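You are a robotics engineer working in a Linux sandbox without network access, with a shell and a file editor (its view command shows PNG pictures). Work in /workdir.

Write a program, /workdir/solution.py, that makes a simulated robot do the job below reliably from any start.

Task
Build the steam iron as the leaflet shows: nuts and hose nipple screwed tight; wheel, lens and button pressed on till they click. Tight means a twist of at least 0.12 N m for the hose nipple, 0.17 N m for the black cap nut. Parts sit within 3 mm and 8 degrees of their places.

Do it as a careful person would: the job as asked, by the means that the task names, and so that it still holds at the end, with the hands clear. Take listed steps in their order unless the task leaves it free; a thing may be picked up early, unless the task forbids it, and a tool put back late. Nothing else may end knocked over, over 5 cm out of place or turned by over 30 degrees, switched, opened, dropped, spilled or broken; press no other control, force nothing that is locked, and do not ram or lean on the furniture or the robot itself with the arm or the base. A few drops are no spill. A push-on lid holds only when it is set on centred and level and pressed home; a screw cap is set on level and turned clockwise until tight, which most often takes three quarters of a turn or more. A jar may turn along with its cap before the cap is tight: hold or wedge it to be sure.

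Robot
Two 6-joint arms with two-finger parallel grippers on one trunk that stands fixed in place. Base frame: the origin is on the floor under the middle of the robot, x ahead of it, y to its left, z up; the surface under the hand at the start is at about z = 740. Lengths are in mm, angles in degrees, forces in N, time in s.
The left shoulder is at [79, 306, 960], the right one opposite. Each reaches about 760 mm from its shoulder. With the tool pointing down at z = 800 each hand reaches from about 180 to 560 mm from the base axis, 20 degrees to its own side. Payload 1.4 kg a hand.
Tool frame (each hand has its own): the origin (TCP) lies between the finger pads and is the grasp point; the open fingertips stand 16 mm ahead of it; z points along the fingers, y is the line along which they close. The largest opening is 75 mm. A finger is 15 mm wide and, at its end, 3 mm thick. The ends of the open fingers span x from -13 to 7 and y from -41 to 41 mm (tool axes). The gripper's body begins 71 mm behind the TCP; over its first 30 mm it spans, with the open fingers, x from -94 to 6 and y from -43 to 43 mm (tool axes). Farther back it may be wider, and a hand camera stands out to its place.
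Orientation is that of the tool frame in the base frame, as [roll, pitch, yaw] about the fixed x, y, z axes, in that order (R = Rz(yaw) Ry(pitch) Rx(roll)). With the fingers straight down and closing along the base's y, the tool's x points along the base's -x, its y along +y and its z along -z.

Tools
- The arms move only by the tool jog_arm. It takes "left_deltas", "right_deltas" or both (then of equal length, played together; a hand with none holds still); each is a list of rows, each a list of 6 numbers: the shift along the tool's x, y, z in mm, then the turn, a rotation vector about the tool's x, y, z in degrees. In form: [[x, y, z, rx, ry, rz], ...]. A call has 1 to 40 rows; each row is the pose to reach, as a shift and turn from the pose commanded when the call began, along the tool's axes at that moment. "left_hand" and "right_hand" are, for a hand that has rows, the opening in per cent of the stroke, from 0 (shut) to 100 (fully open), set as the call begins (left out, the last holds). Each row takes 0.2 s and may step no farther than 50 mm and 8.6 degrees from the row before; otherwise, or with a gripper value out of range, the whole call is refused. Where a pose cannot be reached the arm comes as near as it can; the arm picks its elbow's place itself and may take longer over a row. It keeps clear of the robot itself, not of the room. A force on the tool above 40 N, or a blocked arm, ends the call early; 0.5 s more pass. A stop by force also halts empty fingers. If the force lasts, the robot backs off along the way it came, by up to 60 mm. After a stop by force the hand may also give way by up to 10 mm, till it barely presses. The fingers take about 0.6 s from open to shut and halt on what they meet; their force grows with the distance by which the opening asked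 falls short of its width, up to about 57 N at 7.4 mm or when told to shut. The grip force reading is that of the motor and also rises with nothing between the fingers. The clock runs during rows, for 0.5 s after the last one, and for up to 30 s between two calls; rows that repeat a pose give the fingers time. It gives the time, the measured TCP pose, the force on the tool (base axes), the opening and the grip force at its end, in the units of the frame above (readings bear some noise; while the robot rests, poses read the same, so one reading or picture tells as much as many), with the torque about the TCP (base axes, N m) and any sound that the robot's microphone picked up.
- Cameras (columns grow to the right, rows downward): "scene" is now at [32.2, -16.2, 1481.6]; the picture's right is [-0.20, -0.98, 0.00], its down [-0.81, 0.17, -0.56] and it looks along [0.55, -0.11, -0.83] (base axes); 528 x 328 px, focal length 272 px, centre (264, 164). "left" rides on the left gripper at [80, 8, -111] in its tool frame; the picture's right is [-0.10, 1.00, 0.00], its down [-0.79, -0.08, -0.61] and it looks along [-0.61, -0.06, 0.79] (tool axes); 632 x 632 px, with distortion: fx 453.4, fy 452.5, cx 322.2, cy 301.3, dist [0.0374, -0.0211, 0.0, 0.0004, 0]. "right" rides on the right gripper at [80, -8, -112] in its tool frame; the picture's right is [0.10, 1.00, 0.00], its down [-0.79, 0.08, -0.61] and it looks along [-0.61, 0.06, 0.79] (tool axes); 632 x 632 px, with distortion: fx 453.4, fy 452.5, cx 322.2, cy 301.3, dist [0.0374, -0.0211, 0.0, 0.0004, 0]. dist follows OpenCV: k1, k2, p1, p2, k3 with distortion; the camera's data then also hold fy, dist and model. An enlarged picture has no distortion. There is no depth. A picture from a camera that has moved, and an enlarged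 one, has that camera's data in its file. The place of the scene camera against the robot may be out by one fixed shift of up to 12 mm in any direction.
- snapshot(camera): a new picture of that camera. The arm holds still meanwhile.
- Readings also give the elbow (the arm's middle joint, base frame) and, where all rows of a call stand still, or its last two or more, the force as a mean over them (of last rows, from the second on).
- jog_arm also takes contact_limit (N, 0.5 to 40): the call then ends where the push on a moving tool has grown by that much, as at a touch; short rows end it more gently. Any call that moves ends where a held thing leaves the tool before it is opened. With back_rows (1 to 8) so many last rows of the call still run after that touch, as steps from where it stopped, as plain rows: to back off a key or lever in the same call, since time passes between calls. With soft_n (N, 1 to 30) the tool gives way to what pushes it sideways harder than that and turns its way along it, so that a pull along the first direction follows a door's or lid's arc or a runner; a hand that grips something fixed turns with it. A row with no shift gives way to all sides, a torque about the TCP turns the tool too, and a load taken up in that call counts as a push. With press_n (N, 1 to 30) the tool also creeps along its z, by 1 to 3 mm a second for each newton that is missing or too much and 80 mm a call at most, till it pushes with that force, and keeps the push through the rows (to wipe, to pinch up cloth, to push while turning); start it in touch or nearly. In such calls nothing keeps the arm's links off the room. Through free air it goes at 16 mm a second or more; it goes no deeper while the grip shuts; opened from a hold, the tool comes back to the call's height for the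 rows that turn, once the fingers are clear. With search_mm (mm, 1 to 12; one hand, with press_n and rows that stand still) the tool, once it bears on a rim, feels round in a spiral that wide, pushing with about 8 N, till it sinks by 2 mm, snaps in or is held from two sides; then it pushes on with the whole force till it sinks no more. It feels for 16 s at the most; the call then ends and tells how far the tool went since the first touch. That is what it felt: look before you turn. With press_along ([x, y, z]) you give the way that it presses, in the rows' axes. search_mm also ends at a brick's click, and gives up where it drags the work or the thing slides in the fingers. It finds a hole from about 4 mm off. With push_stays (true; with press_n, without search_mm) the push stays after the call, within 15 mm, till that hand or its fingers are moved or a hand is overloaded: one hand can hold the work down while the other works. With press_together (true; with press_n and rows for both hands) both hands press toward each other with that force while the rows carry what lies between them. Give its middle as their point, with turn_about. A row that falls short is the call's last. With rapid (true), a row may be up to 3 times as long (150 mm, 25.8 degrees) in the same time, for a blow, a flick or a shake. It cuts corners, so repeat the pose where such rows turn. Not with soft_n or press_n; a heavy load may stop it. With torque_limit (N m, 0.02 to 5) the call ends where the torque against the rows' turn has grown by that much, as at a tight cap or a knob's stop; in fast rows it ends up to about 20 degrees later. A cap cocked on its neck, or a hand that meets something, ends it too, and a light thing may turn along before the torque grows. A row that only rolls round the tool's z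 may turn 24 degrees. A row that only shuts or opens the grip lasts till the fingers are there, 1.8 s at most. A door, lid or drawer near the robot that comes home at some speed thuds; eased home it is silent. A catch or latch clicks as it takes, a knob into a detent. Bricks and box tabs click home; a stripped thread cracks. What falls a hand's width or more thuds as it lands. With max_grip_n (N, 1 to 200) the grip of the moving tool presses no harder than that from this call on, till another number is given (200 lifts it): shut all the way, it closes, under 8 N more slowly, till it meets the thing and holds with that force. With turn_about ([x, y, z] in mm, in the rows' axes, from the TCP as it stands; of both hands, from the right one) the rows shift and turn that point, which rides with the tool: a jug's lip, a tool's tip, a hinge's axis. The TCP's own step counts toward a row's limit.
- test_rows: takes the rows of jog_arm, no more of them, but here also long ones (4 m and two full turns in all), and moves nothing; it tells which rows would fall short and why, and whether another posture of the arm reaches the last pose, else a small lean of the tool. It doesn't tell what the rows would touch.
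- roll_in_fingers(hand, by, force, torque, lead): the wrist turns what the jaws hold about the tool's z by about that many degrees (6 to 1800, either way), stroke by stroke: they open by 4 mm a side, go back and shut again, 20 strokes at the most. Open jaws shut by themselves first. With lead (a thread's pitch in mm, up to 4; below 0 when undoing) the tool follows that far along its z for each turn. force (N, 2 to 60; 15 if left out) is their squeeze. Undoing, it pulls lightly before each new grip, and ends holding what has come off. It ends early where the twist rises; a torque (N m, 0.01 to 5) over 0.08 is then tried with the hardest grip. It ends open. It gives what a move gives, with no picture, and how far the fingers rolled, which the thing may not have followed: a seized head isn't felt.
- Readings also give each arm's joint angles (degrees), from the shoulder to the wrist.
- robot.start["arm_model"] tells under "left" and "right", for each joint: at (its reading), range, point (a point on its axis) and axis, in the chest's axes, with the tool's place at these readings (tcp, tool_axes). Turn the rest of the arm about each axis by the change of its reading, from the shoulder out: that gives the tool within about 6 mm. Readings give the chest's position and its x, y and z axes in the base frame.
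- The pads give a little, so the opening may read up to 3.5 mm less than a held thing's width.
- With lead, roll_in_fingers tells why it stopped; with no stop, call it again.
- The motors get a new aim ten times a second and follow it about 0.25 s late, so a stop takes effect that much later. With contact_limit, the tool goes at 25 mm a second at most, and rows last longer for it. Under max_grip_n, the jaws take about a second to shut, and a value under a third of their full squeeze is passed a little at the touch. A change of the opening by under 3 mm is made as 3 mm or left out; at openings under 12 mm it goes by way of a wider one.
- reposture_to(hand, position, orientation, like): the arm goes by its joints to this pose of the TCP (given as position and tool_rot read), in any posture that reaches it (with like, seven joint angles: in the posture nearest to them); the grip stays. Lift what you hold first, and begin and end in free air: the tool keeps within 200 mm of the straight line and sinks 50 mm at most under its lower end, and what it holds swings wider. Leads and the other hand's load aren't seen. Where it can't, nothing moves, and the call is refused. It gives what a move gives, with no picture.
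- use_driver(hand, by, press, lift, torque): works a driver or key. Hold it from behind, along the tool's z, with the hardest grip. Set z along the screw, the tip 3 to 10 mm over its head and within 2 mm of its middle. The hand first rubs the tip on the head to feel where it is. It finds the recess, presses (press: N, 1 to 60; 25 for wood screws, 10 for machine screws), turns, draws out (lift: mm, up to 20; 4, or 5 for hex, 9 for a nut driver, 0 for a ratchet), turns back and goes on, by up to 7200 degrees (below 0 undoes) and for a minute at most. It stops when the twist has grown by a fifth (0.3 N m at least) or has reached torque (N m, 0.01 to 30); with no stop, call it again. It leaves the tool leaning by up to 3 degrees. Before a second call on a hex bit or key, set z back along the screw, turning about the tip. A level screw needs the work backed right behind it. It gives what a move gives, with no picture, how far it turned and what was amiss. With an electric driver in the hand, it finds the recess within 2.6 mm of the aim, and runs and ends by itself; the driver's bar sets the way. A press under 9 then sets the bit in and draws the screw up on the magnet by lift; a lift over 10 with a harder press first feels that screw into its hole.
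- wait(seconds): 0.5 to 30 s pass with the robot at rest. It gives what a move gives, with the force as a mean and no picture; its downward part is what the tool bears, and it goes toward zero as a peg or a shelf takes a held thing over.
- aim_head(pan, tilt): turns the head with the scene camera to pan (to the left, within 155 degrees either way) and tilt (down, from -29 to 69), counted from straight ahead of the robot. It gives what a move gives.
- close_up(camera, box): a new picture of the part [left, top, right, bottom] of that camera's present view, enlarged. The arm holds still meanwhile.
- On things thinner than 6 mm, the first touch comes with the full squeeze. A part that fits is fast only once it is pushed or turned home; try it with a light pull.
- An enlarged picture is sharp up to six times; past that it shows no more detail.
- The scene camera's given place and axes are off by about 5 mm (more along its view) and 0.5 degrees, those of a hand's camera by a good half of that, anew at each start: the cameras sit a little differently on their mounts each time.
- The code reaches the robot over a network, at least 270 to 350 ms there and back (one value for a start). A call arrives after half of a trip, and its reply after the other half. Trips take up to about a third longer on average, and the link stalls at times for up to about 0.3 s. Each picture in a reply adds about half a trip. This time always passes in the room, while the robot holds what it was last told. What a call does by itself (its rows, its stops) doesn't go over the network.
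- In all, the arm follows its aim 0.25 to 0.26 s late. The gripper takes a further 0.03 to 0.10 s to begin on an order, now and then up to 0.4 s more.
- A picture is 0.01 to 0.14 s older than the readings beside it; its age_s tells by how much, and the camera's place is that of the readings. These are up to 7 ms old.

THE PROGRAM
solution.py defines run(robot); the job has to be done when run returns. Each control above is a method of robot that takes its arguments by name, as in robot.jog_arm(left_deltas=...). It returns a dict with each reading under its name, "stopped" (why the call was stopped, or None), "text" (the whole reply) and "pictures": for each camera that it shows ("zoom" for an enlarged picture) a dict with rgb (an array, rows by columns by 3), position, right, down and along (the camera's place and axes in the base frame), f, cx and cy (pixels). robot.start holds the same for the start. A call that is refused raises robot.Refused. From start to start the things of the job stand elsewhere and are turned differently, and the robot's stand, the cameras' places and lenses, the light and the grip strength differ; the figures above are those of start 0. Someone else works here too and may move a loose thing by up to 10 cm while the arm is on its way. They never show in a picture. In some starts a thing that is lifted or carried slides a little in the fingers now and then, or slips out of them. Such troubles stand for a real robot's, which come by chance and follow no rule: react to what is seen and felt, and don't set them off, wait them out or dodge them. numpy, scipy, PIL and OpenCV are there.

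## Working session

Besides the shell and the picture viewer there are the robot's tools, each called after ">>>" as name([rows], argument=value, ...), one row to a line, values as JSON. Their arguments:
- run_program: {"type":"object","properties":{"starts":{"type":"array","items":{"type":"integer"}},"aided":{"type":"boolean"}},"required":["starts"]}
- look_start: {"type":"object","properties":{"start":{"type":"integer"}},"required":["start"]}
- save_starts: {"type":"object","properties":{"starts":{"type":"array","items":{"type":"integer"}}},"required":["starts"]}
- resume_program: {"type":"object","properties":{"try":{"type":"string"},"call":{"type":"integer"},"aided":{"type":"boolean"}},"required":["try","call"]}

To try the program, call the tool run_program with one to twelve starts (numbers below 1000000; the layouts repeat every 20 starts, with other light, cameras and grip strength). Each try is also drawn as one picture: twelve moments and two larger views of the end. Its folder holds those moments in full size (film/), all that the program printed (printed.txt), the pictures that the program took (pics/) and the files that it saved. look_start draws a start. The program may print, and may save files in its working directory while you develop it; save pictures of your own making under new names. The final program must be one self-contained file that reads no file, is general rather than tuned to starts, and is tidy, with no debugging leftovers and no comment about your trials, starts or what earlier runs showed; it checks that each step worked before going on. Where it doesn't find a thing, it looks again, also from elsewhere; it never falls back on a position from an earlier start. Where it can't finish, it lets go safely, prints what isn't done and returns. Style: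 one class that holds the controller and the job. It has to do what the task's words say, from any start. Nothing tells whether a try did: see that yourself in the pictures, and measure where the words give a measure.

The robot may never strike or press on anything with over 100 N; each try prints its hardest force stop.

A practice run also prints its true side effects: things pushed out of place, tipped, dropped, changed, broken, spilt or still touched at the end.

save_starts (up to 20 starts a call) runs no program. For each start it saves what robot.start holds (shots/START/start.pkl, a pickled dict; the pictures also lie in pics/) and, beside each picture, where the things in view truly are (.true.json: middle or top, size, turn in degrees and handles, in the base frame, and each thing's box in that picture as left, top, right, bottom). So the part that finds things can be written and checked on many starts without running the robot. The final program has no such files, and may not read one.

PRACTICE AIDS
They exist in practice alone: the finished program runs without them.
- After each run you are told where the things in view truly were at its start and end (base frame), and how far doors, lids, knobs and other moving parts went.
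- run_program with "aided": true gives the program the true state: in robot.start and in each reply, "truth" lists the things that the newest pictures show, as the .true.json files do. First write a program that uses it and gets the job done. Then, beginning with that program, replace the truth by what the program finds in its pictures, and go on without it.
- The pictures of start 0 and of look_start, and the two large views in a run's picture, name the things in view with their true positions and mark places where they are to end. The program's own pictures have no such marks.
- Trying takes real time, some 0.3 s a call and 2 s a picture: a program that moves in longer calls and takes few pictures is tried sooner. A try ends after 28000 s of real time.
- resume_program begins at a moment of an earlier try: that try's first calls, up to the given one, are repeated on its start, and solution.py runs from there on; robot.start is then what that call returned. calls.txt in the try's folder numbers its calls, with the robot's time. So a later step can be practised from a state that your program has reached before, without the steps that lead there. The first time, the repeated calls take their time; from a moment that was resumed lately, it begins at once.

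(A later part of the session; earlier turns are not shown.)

```bash
cd /workdir && cat src/e_parts.py src/g_plan.py src/d_gripper.py src/z_dev.py; ls dev; cat dev/offline.py
```

```text
# ----------------------------------------------------------------------------- the parts
# Each part stands on z = 0. The long ones have their origin between the studs and x towards the heel.

TABLE, TRAY_FLOOR, TRAY_RIM = 740.0, 744.0, 756.0
STUD_X, STUD_TOP = 47.5, 141.6
SOLE_TOP, PAD_TOP, PLATE_TOP, STRIP_TOP, POST_TOP, HANDLE_TOP = 14.0, 23.0, 31.0, 59.8, 104.8, 126.8
FUSE_X, LENS_X, BUTTON_X, STUB = -25.9, -70.4, -74.3, (66.6, 34.8)


def hull_outline(nose, corner, heel, half_widths):
    return mirrored([(nose, 0)] + list(zip((-100, -80, -60, -40, -20, 0, 20, 45, 70, corner, heel), half_widths)))


def stud_holes(r, z):
    return join(ring(r, z, -STUD_X), ring(r, z, STUD_X))


def soleplate_shape():
    outline = hull_outline(-115.7, 87.6, 91.4, (12.8, 26.5, 37.3, 45.5, 50.9, 54.0, 54.9, 54.5, 53.5, 52.0, 48.1))
    pad = mirrored([(-40.5 - 21.3 * np.cos(a), 21.3 * np.sin(a)) for a in np.linspace(0, np.pi / 2, 5)] + [(57.9, 21.3)])
    stud = [(2.9, PAD_TOP), (2.9, 120.0), (2.9, STUD_TOP - 0.9), (2.0, STUD_TOP)]
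    return join(slab(outline, 2.0, SOLE_TOP), slab(pad, SOLE_TOP, PAD_TOP, False),
                *(lathe(stud, x, creases=(0, 1, 3)) for x in (-STUD_X, STUD_X)))


def element_shape():
    tube = [(60, 28, 4)] + [(-42 - 28 * np.sin(a), 28 * np.cos(a), 4) for a in np.linspace(0, np.pi, 9)] + [(60, -28, 4)]
    return join(*(rod(a, b, 4.1) for a, b in zip(tube, tube[1:])), block(60, 76, 33.3, 0, 19.2),
                *(lathe([(2.9, 19.2), (2.9, 22)], 68, y) for y in (-22.3, 22.3)))


def cover_shape():
    outline = hull_outline(-111.0, 84.9, 88.7, (9.3, 23.0, 33.6, 42.5, 48.0, 51.1, 52.1, 51.6, 50.7, 49.4, 45.6))
    label = raised([(7.5, -42.9), (67.4, -42.9), (67.4, -27.1), (7.5, -27.1)], 35.5)
    return join(slab(outline, 0, 35.5, False), block(-79.2, 77.3, 18.85, 35.5, 45.3), wire(label, True),
                stud_holes(3.8, 45.3), ring(5.85, 45.3), lathe([(4, 45.3), (4, 50.2), (2.9, 51.4)], LENS_X),
                lathe([(7.7, 35.5), (7.7, 45.8), (3.85, 45.8), (3.85, 53.5), (3, 54.6)], *STUB, creases=(0, 1, 2, 4)))


SHAPES = {
    'soleplate': soleplate_shape(),
    'element': element_shape(),
    'plate': join(block(-57.35, 57.35, 25.85, 0.3, 7.8), stud_holes(3.5, 7.8), ring(6.5, 7.8, FUSE_X), ring(12.95, 7.8)),
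    'cover': cover_shape(),
    'handle': join(bar(-85.4, 67.3, 13.9, 22, 4.6), stud_holes(3.5, 22), lathe([(4, 22), (4, 27), (3.1, 28)], BUTTON_X)),
    'fuse': lathe([(5.9, 0.6), (5.9, 4), (5.7, 4), (5.7, 16.8), (5.9, 16.8), (5.9, 19.7), (5, 20.9)], creases=(0, 1, 4, 5, 6)),
    'thermostat': lathe([(12.45, 0), (12.45, 5.5), (12.45, 18.6), (11.6, 19.4), (4.5, 19.4), (4.5, 36.8), (3, 36.8),
                         (3, 44), (2, 45)], creases=(0, 1, 2, 4, 5, 8)),
    'spacer': join(lathe([(8, 0), (8, 15.5)]), ring(3.5, 14.8)),
    'wheel': join(lathe([(15.5, 0), (15.5, 12.3), (14.7, 13.7)]), ring(9.85, 14)),
    'lens': lathe([(7, 0), (7, 10.8), (5, 12.9)]),
    'nipple': join(lathe([(10.1, 0), (10.1, 12), (5.15, 12), (5.15, 21), (6.2, 22), (6.2, 26.9), (4.6, 28.6)],
                         creases=(0, 1, 2, 4, 5, 6)), ring(2.1, 28.6)),
    'post': join(lathe([(8.45, 0), (8.45, 45)]), ring(3.5, 44.5)),
    'washer': join(lathe([(9.3, 0), (9.3, 2.6)]), ring(3.5, 2.6)),
    'nut': lathe([(11.2, 0), (11.2, 15.6), (8.5, 18.2)]),
    'button': lathe([(7.7, 0), (7.7, 11), (5.75, 13)]),
}


# ----------------------------------------------------------------------------- the job and the ways to hold its parts

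IRON = 'soleplate'

# In the leaflet's order: part, its seat on the soleplate, the height at which its foot meets its guide, how it ends.
STEPS = (
    ('element', (0, 0, SOLE_TOP), PAD_TOP, 'lay'),
    ('plate', (0, 0, PAD_TOP), STUD_TOP, 'slide'),
    ('fuse', (FUSE_X, 0, PAD_TOP), PLATE_TOP, 'push'),
    ('thermostat', (0, 0, PAD_TOP), PLATE_TOP, 'lay'),
    ('spacer', (-STUD_X, 0, PLATE_TOP), STUD_TOP, 'slide'),
    ('spacer', (STUD_X, 0, PLATE_TOP), STUD_TOP, 'slide'),
    ('cover', (0, 0, STRIP_TOP - 45.3), STUD_TOP - 33, 'slide'),
    ('wheel', (0, 0, STRIP_TOP + 1), PAD_TOP + 45, 'snap'),
    ('lens', (LENS_X, 0, STRIP_TOP), STRIP_TOP + 6, 'snap'),
    ('nipple', (*STUB, STRIP_TOP), STRIP_TOP + 9.2, 'screw'),
    ('post', (-STUD_X, 0, STRIP_TOP), STUD_TOP, 'slide'),
    ('post', (STUD_X, 0, STRIP_TOP), STUD_TOP, 'slide'),
    ('handle', (0, 0, POST_TOP), STUD_TOP, 'slide'),
    ('washer', (-STUD_X, 0, HANDLE_TOP), STUD_TOP, 'slide'),
    ('washer', (STUD_X, 0, HANDLE_TOP), STUD_TOP, 'slide'),
    ('nut', (-STUD_X, 0, HANDLE_TOP + 2.8), STUD_TOP, 'screw'),
    ('nut', (STUD_X, 0, HANDLE_TOP + 2.8), STUD_TOP, 'screw'),
    ('button', (BUTTON_X, 0, HANDLE_TOP), HANDLE_TOP + 6, 'snap'),
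)
TIGHT = {'nipple': 0.12, 'nut': 0.17}

# The parts whose seat moves with another part than the soleplate.
GUIDES = {'fuse': 'plate', 'thermostat': 'plate', 'wheel': 'thermostat', 'lens': 'cover', 'nipple': 'cover', 'button': 'handle'}

# Where a part is gripped: x, y and the height of the fingertips; the tool's yaws in the part's frame; the width held.
GRIPS = {
    'soleplate': [((x, 0, z), range(0, 360, 15), 5.8) for x in (-STUD_X, STUD_X) for z in (70, 100, 131)],
    'element': [((68, 13, 11), (90,), 16), ((68, -13, 11), (-90,), 16), ((68, 0, 5), (0, 180), 66.6)],
    'plate': [((x, 0, 2), (0, 180), 51.7) for x in (-32, 0, 32)],
    'cover': [((x, 0, 37.5), (0, 180), 37.7) for x in (-25, 0, 25)] + [((*STUB, 46.5), (-64, 116), 7.7)],
    'handle': [((x, 0, 6), (0, 180), 27.8) for x in (-25, 0, 25)],
    'fuse': [((0, 0, 11), (0,), 11.6)],
    'thermostat': [((0, 0, 26), (0,), 9), ((0, 0, 38), (0,), 6)],
    'spacer': [((0, 0, 5), (0,), 16)],
    'wheel': [((0, 0, 4), (0,), 31)],
    'lens': [((0, 0, 3), (0,), 14)],
    'nipple': [((0, 0, 2.5), (0,), 20.2)],
    'post': [((0, 0, 20), (0,), 16.9)],
    'washer': [((0, 0, -3), (0,), 18.6)],
    'nut': [((0, 0, 3), (0,), 22.4)],
    'button': [((0, 0, 3), (0,), 15.4)],
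}
TILTS = (0, -13, 13, 24, 35, 44, 50, 55)
PAD = np.array([0.0, 0.0, 9.0])
ROBOT = make_shape(hulls=[cuboid((100, 172), (-450, 450), (TABLE, 925))])


def kind_of(name):
    return name.split()[0]


@functools.lru_cache(None)
def holds(kind):
    """The tool poses in a part's frame by which it can be held: with widths, costs and whether they hold it firmly."""
    found = []
    for ((x, y, z), yaws, width), tilt in itertools.product(GRIPS[kind], TILTS):
        for yaw in np.radians(yaws):
            T = tool_pose((0, 0, 0), yaw, np.radians(tilt)) @ pose(-PAD)
            tip = apply(T, gripper_shape(0)['skin'][:8])[:, 2].min()
            cost, firm = (tilt / 20) ** 2 + (width < 8) + 5 * (width > 60), abs(y) < 20
            if kind == IRON:
                cost, firm = cost + 8 * np.cos(yaw) ** 2 + z / 60, abs(np.cos(yaw)) < 0.4 and z < 120
            elif kind != 'element':
                cost += abs(x) / 50
            found.append((pose((x, y, z - tip)) @ T, width, cost + 4 * (not firm), firm))
    return [np.array(column) for column in zip(*found)]


def spins(kind):
    """The turns about its axis that leave a part the same."""
    return np.array([level((0, 0, 0), yaw) for yaw in np.radians([0] if kind in LONG else range(0, 360, 15))])


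def solid_world(bodies):
    """Joins (shape, pose) pairs to one shape in their common frame."""
    solids = [(normals @ T[:3, :3].T, offsets - normals @ T[:3, :3].T @ T[:3, 3], apply(T, centre), radius)
              for shape, T in bodies for normals, offsets, centre, radius in shape['solids']]
    return {'skin': np.vstack([apply(T, shape['skin']) for shape, T in bodies]), 'solids': solids}


def distance(solids, points, limit):
    """How far points stay outside of convex solids, up to limit; negative within them."""
    if len(points):
        centres, radii = (np.array([solid[k] for solid in solids]) for k in (2, 3))
        near = cdist(centres, points) < radii[:, None] + limit
        for k in np.flatnonzero(near.any(1)):
            limit = min(limit, (points[near[k]] @ solids[k][0].T + solids[k][1]).max(1).min())
    return limit


def clearance(shape, T, world, limit):
    points, skin = apply(T, shape['skin']), world['skin']
    skin = skin[((skin > points.min(0) - limit) & (skin < points.max(0) + limit)).all(1)]
    return distance(world['solids'], points, distance(shape['solids'], apply(inverse(T), skin), limit))


def crowding(T, width, world, floor):
    """What it costs to have the gripper this near to other things and its body this near to the floor."""
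    shape = gripper_shape(round(width))
    if apply(T, shape['skin'][shape['skin'][:, 2] < -30])[:, 2].min() < floor + 10:
        return np.inf
    room = clearance(shape, T, world, 6.0)
    return np.inf if room < 0.8 else 3 * (1 - room / 6) ** 2


def opening_for(width, room):
    return min(width + 2 * room, 75.0)


@functools.lru_cache(None)
def seatings(index):
    """For a step, by hold and spin: the tool's pose on the soleplate, the cost, and the height of letting go."""
    kind, seat, entry, ending = STEPS[index]
    world = solid_world([(SHAPES[IRON], np.eye(4))] + [(SHAPES[step[0]], pose(step[1])) for step in STEPS[:index]])
    grips, widths, _, firm = holds(kind)
    tools = pose(seat) @ spins(kind) @ grips[:, None]
    costs, drops = np.full(tools.shape[:2], np.inf), np.zeros(tools.shape[:2])
    for k in np.ndindex(costs.shape):
        for drop in (0, 5, 10, 20, 30, 42) if ending == 'slide' else (0,):
            if firm[k[0]] and drop / 12 < costs[k] and drop <= max(entry - seat[2] - 7, 0):
                cost = drop / 12 + crowding(lifted(tools[k], drop), opening_for(widths[k[0]], 3), world, 0)
                if cost < costs[k]:
                    costs[k], drops[k] = cost, drop
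    return tools, costs, drops


def carried_doubt(grip, doubt):
    """A covariance about the pads, in the tool's axes, as one of the part that is held by this grip."""
    R, p = grip[:3, :3], apply(grip, PAD)
    move = np.block([[R, np.cross(p, R.T).T], [np.zeros((3, 3)), R]])
    return move @ doubt @ move.T


def longest_run(flags):
    """The slice of the longest stretch of true flags."""
    edges = np.flatnonzero(np.diff(np.r_[0, flags, 0])).reshape(-1, 2)
    return slice(*max(edges, key=np.ptp, default=(0, 0)))


# ----------------------------------------------------------------------------- the gripper (tool frame)

def finger_outline(width):
    """The contours of both fingers as their own camera sees them."""
    fingers = []
    for s in (1, -1):
        outer = [(6.5, s * (width / 2 + y), z) for y, z in ((22.2, -48), (14.7, -30), (7.2, -12), (5.1, 0), (2.5, 14.5))]
        inner = [(x, s * width / 2, z) for x, z in ((6.5, 14.5), (-4.5, 15.5), (-14, 6), (-22, -5), (-30, -18), (-39, -32))]
        fingers.append(wire(outer + inner))
    return join(*fingers)


def cuboid(xs, ys, zs):
    return np.array([(x, y, z) for x in xs for y in ys for z in zs], float)


@functools.lru_cache(None)
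def gripper_shape(width):
    """The solids of fingers, carriage, body, wrist and camera."""
    sections = ((15.5, -5, 2.5), (0, -18, 5.2), (-12, -26, 7.3), (-50, -56, 23), (-66, -94, 23))
    hulls = [np.vstack([cuboid((x, 6.5), (s * width / 2, s * (width / 2 + y)), (z,)) for z, x, y in pair])
             for s in (1, -1) for pair in zip(sections, sections[1:])]
    hulls += [cuboid((-94, 6.5), (-width / 2 - 10, width / 2 + 10), (-63, -75)), cuboid((-94, 6.5), (-44, 44), (-71, -101)),
              np.vstack([circle(35, z, 10, -HAND[0]) for z in (-101, -270)]),
              cuboid((-15, 85), (-15, 15), (-114, -140)), cuboid((67, 108), (-23, 23), (-100, -142))]
    return dict(make_shape(hulls=hulls), skin=np.vstack(hulls), margin=1.0)


# ---- development only
import pickle, time, traceback
np.set_printoptions(precision=2, suppress=True, linewidth=220)


_make_view, _fit = make_view, fit
LAST = {}


def make_view(picture, frame):
    return dict(_make_view(picture, frame), source={k: v for k, v in picture.items() if k != 'rgb'})


def fit(frames, shapes, sights, free, searches=()):
    LAST.update(frames=frames, sights=sights, free=free, searches=searches, time=time.time())
    return _fit(frames, shapes, sights, free, searches)


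class Dev(IronBuilder):
    pictures = 0
    count = 0
    calls = 0

    def __init__(self, robot):
        self.file = open('log.txt', 'w')
        super().__init__(robot)

    def log(self, *words):
        def show(w):
            if isinstance(w, np.ndarray) and w.shape == (6,):
                return str(np.r_[w[:3], np.degrees(w[3:])])
            return '%.2f' % w if isinstance(w, float) else str(w)
        print('%6.1f c%d' % (self.reading['clock'], self.calls), *map(show, words), file=self.file, flush=True)
        if words[0] in ('check', 'stroke'):
            self.truth()

    known = None

    def truth(self):
        things = self.known['things'] if isinstance(self.known, dict) else self.known or []
        for sole in [t for t in things if t['name'] == 'soleplate']:
            back = inverse(level(sole['centre'], np.radians(sole['yaw'])))
            words = ['%s %s z%s t%s y%s' % (t['name'].split()[-1], apply(back, t['centre'])[:2].round(1), [z - 740 for z in t['foot_top_z']], t.get('tilt'), t['yaw'])
                     for t in things if t is not sole and (np.abs(apply(back, t['centre'])[:2]) < (110, 55)).all()]
            self.log('   truth', sole['centre'], sole['yaw'], ' | '.join(words))

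    def call(self, tool, **arguments):
        reply = super().call(tool, **arguments)
        self.calls += 1
        if reply.get('truth'):
            self.known = reply['truth']
        for picture in reply.get('pictures', {}).values():
            picture['index'] = self.pictures
            self.pictures += 1
        if 'left_position' in reply:
            text = [l for l in reply['text'].split('\n') if not l.startswith(('stops so far', 'left_', 'right_', 'clock', 'chest', 'head pan', 'left joints allow', 'right joints allow'))]
            if text and TALK:
                self.log('   text', tool, ' | '.join(text)[:400])
        return reply

    def drive(self, hand, goals, *a, **k):
        reply = super().drive(hand, goals, *a, **k)
        self.log('   drive', hand, len(goals), 'left deg', np.degrees(goals[-1] - self.angles[hand]).round(2).tolist(),
                 'mm', gap(self.read(hand), forward(hand, goals[-1]))[:3], 'F', list(map(float, self.reading[hand + '_ft_force'])), 'w', self.width(hand))
        return reply

    def note(self, hand, frames, shapes, sights, support, shares):
        self.count += 1
        views = list({id(v): v for v, _ in sights}.values())
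        tiles, ids, spent = [], [id(v) for v in views], time.time() - LAST['time']
        pickle.dump(dict(frames=LAST['frames'], free=LAST['free'], hand=hand, width=self.width(hand), names=list(self.shapes), fitted=frames,
                         views=[(v['source'], v['frame']) for v in views], sights=[(ids.index(id(v)), n) for v, n in sights],
                         searches=[(ids.index(id(v)), n) for v, n in LAST['searches'] if id(v) in ids]), open('look%03d.pkl' % self.count, 'wb'))
        for view in views:
            im = np.ascontiguousarray((255 * (view['image'].clip(0, 255) / 255) ** 0.7).astype('u1'))
            for v, name in sights:
                if v is view:
                    edges = model_edges(frames, shapes, view, name)
                    if len(edges[0]):
                        uv, normal, _, _ = edge_geometry(frames, view, name, *edges)
                        o, c = edge_candidates(view, uv, normal, 3)
                        for (u, w), ok in zip(uv, ((np.abs(o) < 1.5) * c).max(1) > 0.05):
                            cv2.circle(im, (int(u * 16), int(w * 16)), 13, (0, 255, 0) if ok else (255, 0, 255), -1, cv2.LINE_AA, 4)
            tiles.append(np.pad(im, ((0, 632 - im.shape[0]), (0, 0), (0, 0))) if im.shape[0] < 632 else im[:632])
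        if tiles:
            cv2.imwrite('look%03d.jpg' % self.count, np.hstack(tiles)[..., ::-1], [1, 85])
        self.log('  look %d' % self.count, '%.1fs' % spent, np.array(shares), hand, 'hand moved', gap(self.frames[hand][1], frames[hand][1]),
                 ' '.join('%s%d:%.2f/%d' % (n[:4], [id(x) for x in views].index(id(v)), s, c) for (v, n), (s, c) in zip(sights, support) if c > 8))
        for name in self.carried(hand):
            self.log('     load moved', gap(frames[hand][1] @ self.frames[name][1], world_pose(frames, name)))

    def choose_station(self):
        t = time.time()
        T = super().choose_station()
        now = self.where(IRON)
        self.log('station', now[:2, 3], np.degrees(yaw_of(now)), '->', T[:2, 3], np.degrees(yaw_of(T)), 'edge', self.edge[0, 3], time.time() - t)
        return T

    def prepare(self):
        if not self.robot.start['clock']:
            return super().prepare()
        import base64, zlib
        state = min((pickle.loads(zlib.decompress(base64.b64decode(x))) for x in STATES),
                    key=lambda state: np.abs(np.array(state['key']) - [self.reading[h + '_position'] for h in SIDE]).max())
        self.__dict__.update(state)
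        self.shapes = {name: SHAPES[kind_of(name)] for name in state['names']}
        self.fixtures = [((ROBOT, TRAY, LEAFLET, RIB)[k], T) for k, T in state['fix']]
        self.overview, self.known = state['over'], None
        self.log('resumed', np.array(state['key']) - [self.reading[h + '_position'] for h in SIDE])

    def begin(self):
        index = self.done
        if getattr(self, 'saved', None) != self.calls:
            self.saved = self.calls
            state = {k: v for k, v in self.__dict__.items() if k not in ('robot', 'file', 'shapes', 'fixtures', 'overview', 'reading')}
            state['names'] = list(self.shapes)
            state['fix'] = [([ROBOT, TRAY, LEAFLET, RIB].index(s) if 0 else [id(x) for x in (ROBOT, TRAY, LEAFLET, RIB)].index(id(s)), T) for s, T in self.fixtures]
            state['over'] = {k: self.overview[k] for k in ('f', 'centre', 'frame')}
            state['over']['image'] = np.zeros(self.overview['image'].shape, 'u1')[..., :1]
            state['key'] = [list(self.reading[h + '_position']) for h in SIDE]
            pickle.dump(state, open('state_%02d_c%d.pkl' % (index, self.calls), 'wb'))
            if index >= STOP_AT:
                raise KeyError('stop')


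TALK, STOP_AT = True, 99


def run(robot):
    job = Dev(robot)
    try:
        job.build()
    except Exception as trouble:
        job.log(traceback.format_exc())
        print('FAILED at step', job.done, repr(trouble)[:150])
D.pkl
D2.pkl
cal_finger.py
cal_parts.py
cal_sole.py
calib.py
common.py
dims.py
finger.py
kin.py
lib.py
maps.pkl
mk_maps.py
mont.py
offline.py
play.py
play2.py
play3.py
play4.py
rect.py
replay.py
show.py
t_survey.py
# offline planner check on the saved survey maps
import sys,pickle,glob,time; sys.path.insert(0,'/workdir')
import os; os.chdir('/tmp')
import solution as S, numpy as np
class R: pass
for f in sorted(glob.glob('/workdir/runs/007_start*/data.pkl')):
    s=int(f.split('start')[1].split('/')[0]); pics,_=pickle.load(open(f,'rb'))
    if len(sys.argv)>1 and str(s) not in sys.argv[1:]: continue
    r=R(); r.start=pickle.load(open(f'/workdir/shots/{s}/start.pkl','rb')); j=S.IronBuilder(r)
    j.table_pictures=lambda:[p for k,p in pics.items() if k!='full']
    t=time.time(); j.survey(); t1=time.time(); T=j.choose_station(); n=j.where('soleplate')
    print(s,len(j.shapes),'edge',j.edge[0,3].round(),n[:2,3].round(),np.degrees(S.yaw_of(n)).round(),'->',T[:2,3].round(),np.degrees(S.yaw_of(T)).round(),'t %.1f %.1f'%(t1-t,time.time()-t1))
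    j.frames['soleplate']=(None,T); out=[]
    for i,st in enumerate(S.STEPS):
        name=j.part_for(i); c,h,hold,sp,ss=j.choose_way(name,i); G=S.holds(st[0])[0][hold]
        out.append('%s:%.1f%s%d/%d'%(st[0][:4],c,h[0].upper(),round(np.degrees(np.arcsin(-G[2,0]*-1))),S.seatings(i)[2][hold,ss])); j.forget(name)
    print('   ',' '.join(out))
```

```bash
cd /workdir && cat src/c_vision.py
```

```text
# ----------------------------------------------------------------------------- fitting shapes to pictures

def world_pose(frames, name):
    """frames maps a name to (parent, pose in the parent); the base frame is None."""
    if name is None:
        return np.eye(4)
    parent, T = frames[name]
    return world_pose(frames, parent) @ T


def lineage(frames, name):
    return [] if name is None else [name] + lineage(frames, frames[name][0])


def make_view(picture, frame):
    """An undistorted picture with its colour gradients; frame names its camera."""
    f, centre = np.array([picture['f'], picture.get('fy', picture['f'])]), np.array([picture['cx'], picture['cy']]) - 0.5
    image = np.asarray(picture['rgb'], np.float32)
    if 'dist' in picture:
        lens = np.array([[f[0], 0, centre[0]], [0, f[1], centre[1]], [0, 0, 1]])
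        maps = cv2.initUndistortRectifyMap(lens, np.asarray(picture['dist'], float), None, lens, image.shape[1::-1], cv2.CV_32FC2)
        image = sample(image, maps[0])
    image = cv2.GaussianBlur(image, (0, 0), 1.0)
    gx, gy = (cv2.Sobel(image, cv2.CV_32F, dx, 1 - dx, scale=1 / 8) for dx in (1, 0))
    noise = float(np.median(np.sqrt((gx * gx).sum(2))))
    return {'frame': frame, 'image': image, 'gx': gx, 'gy': gy, 'floor': max(3.0 * noise, 0.8), 'f': f, 'centre': centre}


def project(view, camera, points):
    local = (np.asarray(points, float) - camera[:3, 3]) @ camera[:3, :3]
    return view['centre'] + view['f'] * local[..., :2] / np.maximum(local[..., 2:], 1e-3), local


def sample(image, uv):
    return cv2.remap(image, uv[..., 0].astype(np.float32), uv[..., 1].astype(np.float32), cv2.INTER_LINEAR,
                     borderMode=cv2.BORDER_REPLICATE)


def outline_of(shape, eye):
    """Points and directions of a shape's creases and of its contours as seen from eye."""
    points, directions = [shape['points']], [shape['directions']]
    for T, (r0, z0), (r1, z1) in shape['cones']:
        e = (eye - T[:3, 3]) @ T[:3, :3]
        cosine = (r0 + (r1 - r0) / (z1 - z0) * (e[2] - z0)) / max(np.hypot(e[0], e[1]), 1e-6)
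        if abs(cosine) < 1:
            for angle in np.arctan2(e[1], e[0]) + np.array([-1, 1]) * np.arccos(cosine):
                c, s = np.cos(angle), np.sin(angle)
                p, d = line_samples(*apply(T, [(r0 * c, r0 * s, z0), (r1 * c, r1 * s, z1)]))
                points.append(p)
                directions.append(d)
    return np.vstack(points), np.vstack(directions)


def blocked(shape, eye, points, margin):
    """Which points lie behind one of the shape's convex solids, these grown by margin."""
    hidden = np.zeros(len(points), bool)
    rays = points - eye
    for normals, offsets, centre, radius in shape['solids']:
        along = np.clip(rays @ (centre - eye) / (rays * rays).sum(1), 0, 1)
        near = np.flatnonzero(~hidden & (np.linalg.norm(eye + along[:, None] * rays - centre, axis=1) < radius + margin))
        if len(near) and (normals @ eye + offsets).max() > margin:
            slope = rays[near] @ normals.T
            t = (margin - offsets - normals @ eye) / np.where(np.abs(slope) < 1e-9, 1e-9, slope)
            hidden[near] = np.where(slope < 0, t, 0).max(1).clip(0) < np.where(slope >= 0, t, 1).min(1).clip(None, 1)
    return hidden


def hidden_points(frames, shapes, eye, points, own=None):
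    """Which world points the bodies hide from eye; what may shift against own hides a little more."""
    hidden = np.zeros(len(points), bool)
    for name, shape in shapes.items():
        back = inverse(world_pose(frames, name))
        together = own is not None and lineage(frames, name)[-1] == lineage(frames, own)[-1]
        margin = -0.15 if together else shape['margin']
        hidden[~hidden] = blocked(shape, apply(back, eye), apply(back, points[~hidden]), margin)
    return hidden


def model_edges(frames, shapes, view, name, spacing=5.0):
    """The visible edge samples of a body, thinned out: their points and directions in its own frame."""
    camera, T = world_pose(frames, view['frame']), world_pose(frames, name)
    points, directions = outline_of(shapes[name], apply(inverse(T), camera[:3, 3]))
    uv, local = project(view, camera, apply(T, points))
    height, width = view['image'].shape[:2]
    keep = np.flatnonzero((local[:, 2] > 20) & (uv > 4).all(1) & (uv < [width - 5, height - 5]).all(1))
    keep = keep[~hidden_points(frames, shapes, camera[:3, 3], apply(T, points[keep]), name)]
    step = project(view, camera, apply(T, points[keep] + 0.1 * directions[keep]))[0] - uv[keep]
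    travelled = np.cumsum(np.minimum(np.linalg.norm(np.diff(uv[keep], axis=0, prepend=0), axis=1), spacing))
    first = np.diff(travelled // spacing, prepend=-1) > 0
    keep = keep[first & (np.linalg.norm(step, axis=1) * local[keep, 2] > 0.03 * view['f'][0])]
    return points[keep], directions[keep]


def edge_geometry(frames, view, name, points, directions):
    """Pixels, pixel normals, world points and the pixel shift along the normal for each mm that a point moves."""
    camera, T = world_pose(frames, view['frame']), world_pose(frames, name)
    world = apply(T, points)
    uv, local = project(view, camera, world)
    tangent = unit(project(view, camera, apply(T, points + 0.1 * directions))[0] - uv)
    normal = np.c_[-tangent[:, 1], tangent[:, 0]]
    scaled = normal * view['f'] / local[:, 2:]
    lever = np.c_[scaled, -(scaled * local[:, :2]).sum(1) / local[:, 2]] @ camera[:3, :3].T
    return uv, normal, world, lever


def edge_candidates(view, uv, normal, reach):
    """Offsets along each normal at which the picture has an edge of that direction, and how clear it is (0 to 1)."""
    steps = np.arange(-reach - 1.0, reach + 2.0)
    tangent = np.c_[normal[:, 1], -normal[:, 0]]
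    line = uv[:, None] + steps[None, :, None] * normal[:, None]
    gx, gy = (sum(sample(view[g], line + k * tangent[:, None]) for k in (-1.5, 0, 1.5)) / 3 for g in ('gx', 'gy'))
    across, along = (np.linalg.norm(gx * v[:, None, None, 0] + gy * v[:, None, None, 1], axis=2)
                     for v in (normal, tangent))
    before, here, after = across[:, :-2], across[:, 1:-1], across[:, 2:]
    peak = (here > before) & (here >= after) & (here > view['floor']) & (along[:, 1:-1] < 0.5 * here)
    offsets = steps[1:-1] + np.where(peak, 0.5 * (before - after) / np.minimum(before - 2 * here + after, -1e-6), 0)
    return offsets, peak * (here - view['floor']) / (here + 2.0 * view['floor'])


def edge_maps(view):
    """Half-size maps of how clear an edge is, for eight directions of its normal."""
    if 'maps' not in view:
        gx, gy = (cv2.resize(view[g], None, fx=0.5, fy=0.5, interpolation=cv2.INTER_AREA) for g in ('gx', 'gy'))
        xx, xy, yy = (gx * gx).sum(2), (gx * gy).sum(2), (gy * gy).sum(2)
        strength = np.sqrt(xx + yy)
        clear = np.clip(strength - 0.7 * view['floor'], 0, None) / (strength + 2.0 * view['floor'])
        direction = np.arctan2(2 * xy, xx - yy)
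        maps = [clear * np.clip(np.cos(direction - k * np.pi / 4), 0, 1) ** 4 for k in range(8)]
        view['maps'] = [cv2.GaussianBlur(m, (0, 0), 0.8) - 0.7 * cv2.GaussianBlur(m, (0, 0), 4.0) for m in maps]
    return view['maps']


def best_shift(view, uv, normal, reach, spins=(0.0,)):
    """The shift and spin in the picture that lays the samples best on edges; gives the score and the pixels moved so."""
    r = int(reach / 2) + 1
    pad = 2 * r + 60
    maps = [np.pad(m, pad) for m in edge_maps(view)]
    stride = len(uv) // 400 + 1
    middle, best = uv.mean(0), (-np.inf, uv)
    distance = np.hypot(*np.mgrid[-r:r + 1, -r:r + 1]) / r
    for spin in spins:
        moved = middle + (uv - middle) @ turn(2, spin)[:2, :2].T
        bins = np.round((np.arctan2(normal[:, 1], normal[:, 0]) + spin) * 8 / np.pi).astype(int) % 8
        score = np.zeros((2 * r + 1, 2 * r + 1), np.float32)
        for k, (u, v) in zip(bins[::stride], np.round((moved[::stride] - 0.5) / 2).astype(int) + pad):
            score += maps[k][v - r:v + r + 1, u - r:u + r + 1]
        score *= (1 - 0.2 * distance ** 2) / len(bins[::stride])
        v, u = np.unravel_index(score.argmax(), score.shape)
        if score[v, u] > best[0]:
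            best = (score[v, u], moved + 2.0 * np.array([u - r, v - r]))
    return best


def edge_jacobian(frames, free, view, name, world, lever):
    """How the samples move along their normals with the twists of the free frames."""
    J = np.zeros((len(world), 6 * len(free)))
    for k, frame in enumerate(free):
        sign = (frame in lineage(frames, name)) - (frame in lineage(frames, view['frame']))
        if sign:
            T = world_pose(frames, frame)
            J[:, 6 * k:6 * k + 6] = sign * np.c_[lever @ T[:3, :3], np.cross(world - T[:3, 3], lever) @ T[:3, :3]]
    return J


def spread(*sizes):
    """A covariance from three spreads in mm and three in degrees."""
    return np.diag(np.r_[sizes[:3], np.radians(sizes[3:])] ** 2 + 1e-10)


# The widths within which an edge counts, in pixels and in mm, narrowing from round to round.
ROUNDS = ((6.0, 0.8), (3.5, 0.5), (2.0, 0.2), (1.2, 0.08))


def fit(frames, shapes, sights, free, searches=()):
    """Moves the free frames so that the bodies' edges lie on those of the pictures.

    sights lists (view, body); free maps a frame to the covariance of its present pose, in its own axes;
    searches lists (view, bodies) that are first matched as a whole, one after the other, as far as they are unsure.
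    Gives the new frames, the share and number of samples on an edge for each sight, and the new covariances.
    """
    start, frames = frames, dict(frames)
    prior = block_diag(*(np.linalg.inv(doubt) for doubt in free.values()))
    state, doubt = np.zeros(len(prior)), np.linalg.inv(prior)

    def solve(rows):
        H, g = prior, -prior @ state
        for J, target, weight in rows:
            H = H + J.T @ (J * weight[:, None])
            g = g + J.T @ (target * weight)
        return np.linalg.solve(H, g), np.linalg.inv(H)

    def advance(step):
        state[:] += step
        for k, frame in enumerate(free):
            frames[frame] = (start[frame][0], start[frame][1] @ twist_pose(state[6 * k:6 * k + 6]))

    def linearise(view, name, edges):
        uv, normal, world, lever = edge_geometry(frames, view, name, *edges)
        return uv, normal, edge_jacobian(frames, free, view, name, world, lever), np.linalg.norm(lever, axis=1)

    goals = {}
    for view, names in searches:
        seen = [(name, model_edges(frames, shapes, view, name)) for name in names]
        if sum(len(edges[0]) for _, edges in seen) <= 12:
            continue
        uv, normal, J, _ = map(np.concatenate, zip(*(linearise(view, name, edges) for name, edges in seen)))
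        arm = uv - uv.mean(0)
        plane = np.c_[normal, arm[:, 0] * normal[:, 1] - arm[:, 1] * normal[:, 0]]
        moves = np.linalg.solve(plane.T @ plane + np.diag([1, 1, 1e4]), plane.T @ J)
        unsure = 3 * np.sqrt(np.diag(moves @ doubt @ moves.T))
        spins = np.arange(-6, 7) / np.linalg.norm(arm, axis=1).max() * 4
        score, moved = best_shift(view, uv, normal, np.clip(unsure[:2].max(), 8, 130), spins[np.abs(spins) <= unsure[2]])
        if score < 0.05:
            continue
        for (name, edges), goal in zip(seen, np.split(moved, np.cumsum([len(edges[0]) for _, edges in seen]))):
            goals[id(view), name] = (view, name, edges, goal, min(20 / len(uv), 0.5) / (1 if len(names) == 1 else 10))
        for _ in range(2):
            rows = []
            for seen_in, name, edges, goal, weight in goals.values():
                uv, normal, J, scale = linearise(seen_in, name, edges)
                rows.append((J, ((goal - uv) * normal).sum(1), weight / (9 + scale ** 2)))
            step, doubt = solve(rows)
            advance(step)

    for pixels, mm in ROUNDS:
        seen = [model_edges(frames, shapes, view, name) for view, name in sights]
        for _ in range(4):
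            found = []
            for (view, name), edges in zip(sights, seen):
                uv, normal, J, scale = linearise(view, name, edges)
                width = np.hypot(pixels, mm * scale)
                candidates = edge_candidates(view, uv, normal, int(2.5 * width.max()) + 2) if len(uv) else (J, J)
                found.append((J, *candidates, width, scale))
            step = np.zeros(len(state))
            for _ in range(3):
                rows, support = [], []
                for J, offsets, clarity, width, scale in found:
                    match = clarity * np.exp(-0.5 * ((offsets - (J @ step)[:, None]) / width[:, None]) ** 2)
                    total = match.sum(1)
                    share = total / (total + 0.12)
                    target = (match * offsets).sum(1) / np.maximum(total, 1e-9)
                    rows.append((J, target, share / (0.4 * width ** 2 + (0.2 * scale) ** 2)))
                    support.append((float(share.mean()) if len(share) else 0.0, len(share)))
                step, doubt = solve(rows)
            advance(step)
            if all(np.abs(J @ step / width).max(initial=0) < 0.3 for J, _, _, width, _ in found):
                break
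    return frames, support, {frame: doubt[6 * k:6 * k + 6, 6 * k:6 * k + 6] for k, frame in enumerate(free)}


def share_found(frames, sights, support, body):
    """How much of the outline of a body, with all that it bears, lies on edges in the picture that shows it best."""
    totals = {}
    for (view, name), (share, count) in zip(sights, support):
        if body in lineage(frames, name):
            totals[id(view)] = totals.get(id(view), 0) + np.array([share * count, count])
    return max((found / count for found, count in totals.values() if count > 14), default=0.0)
```

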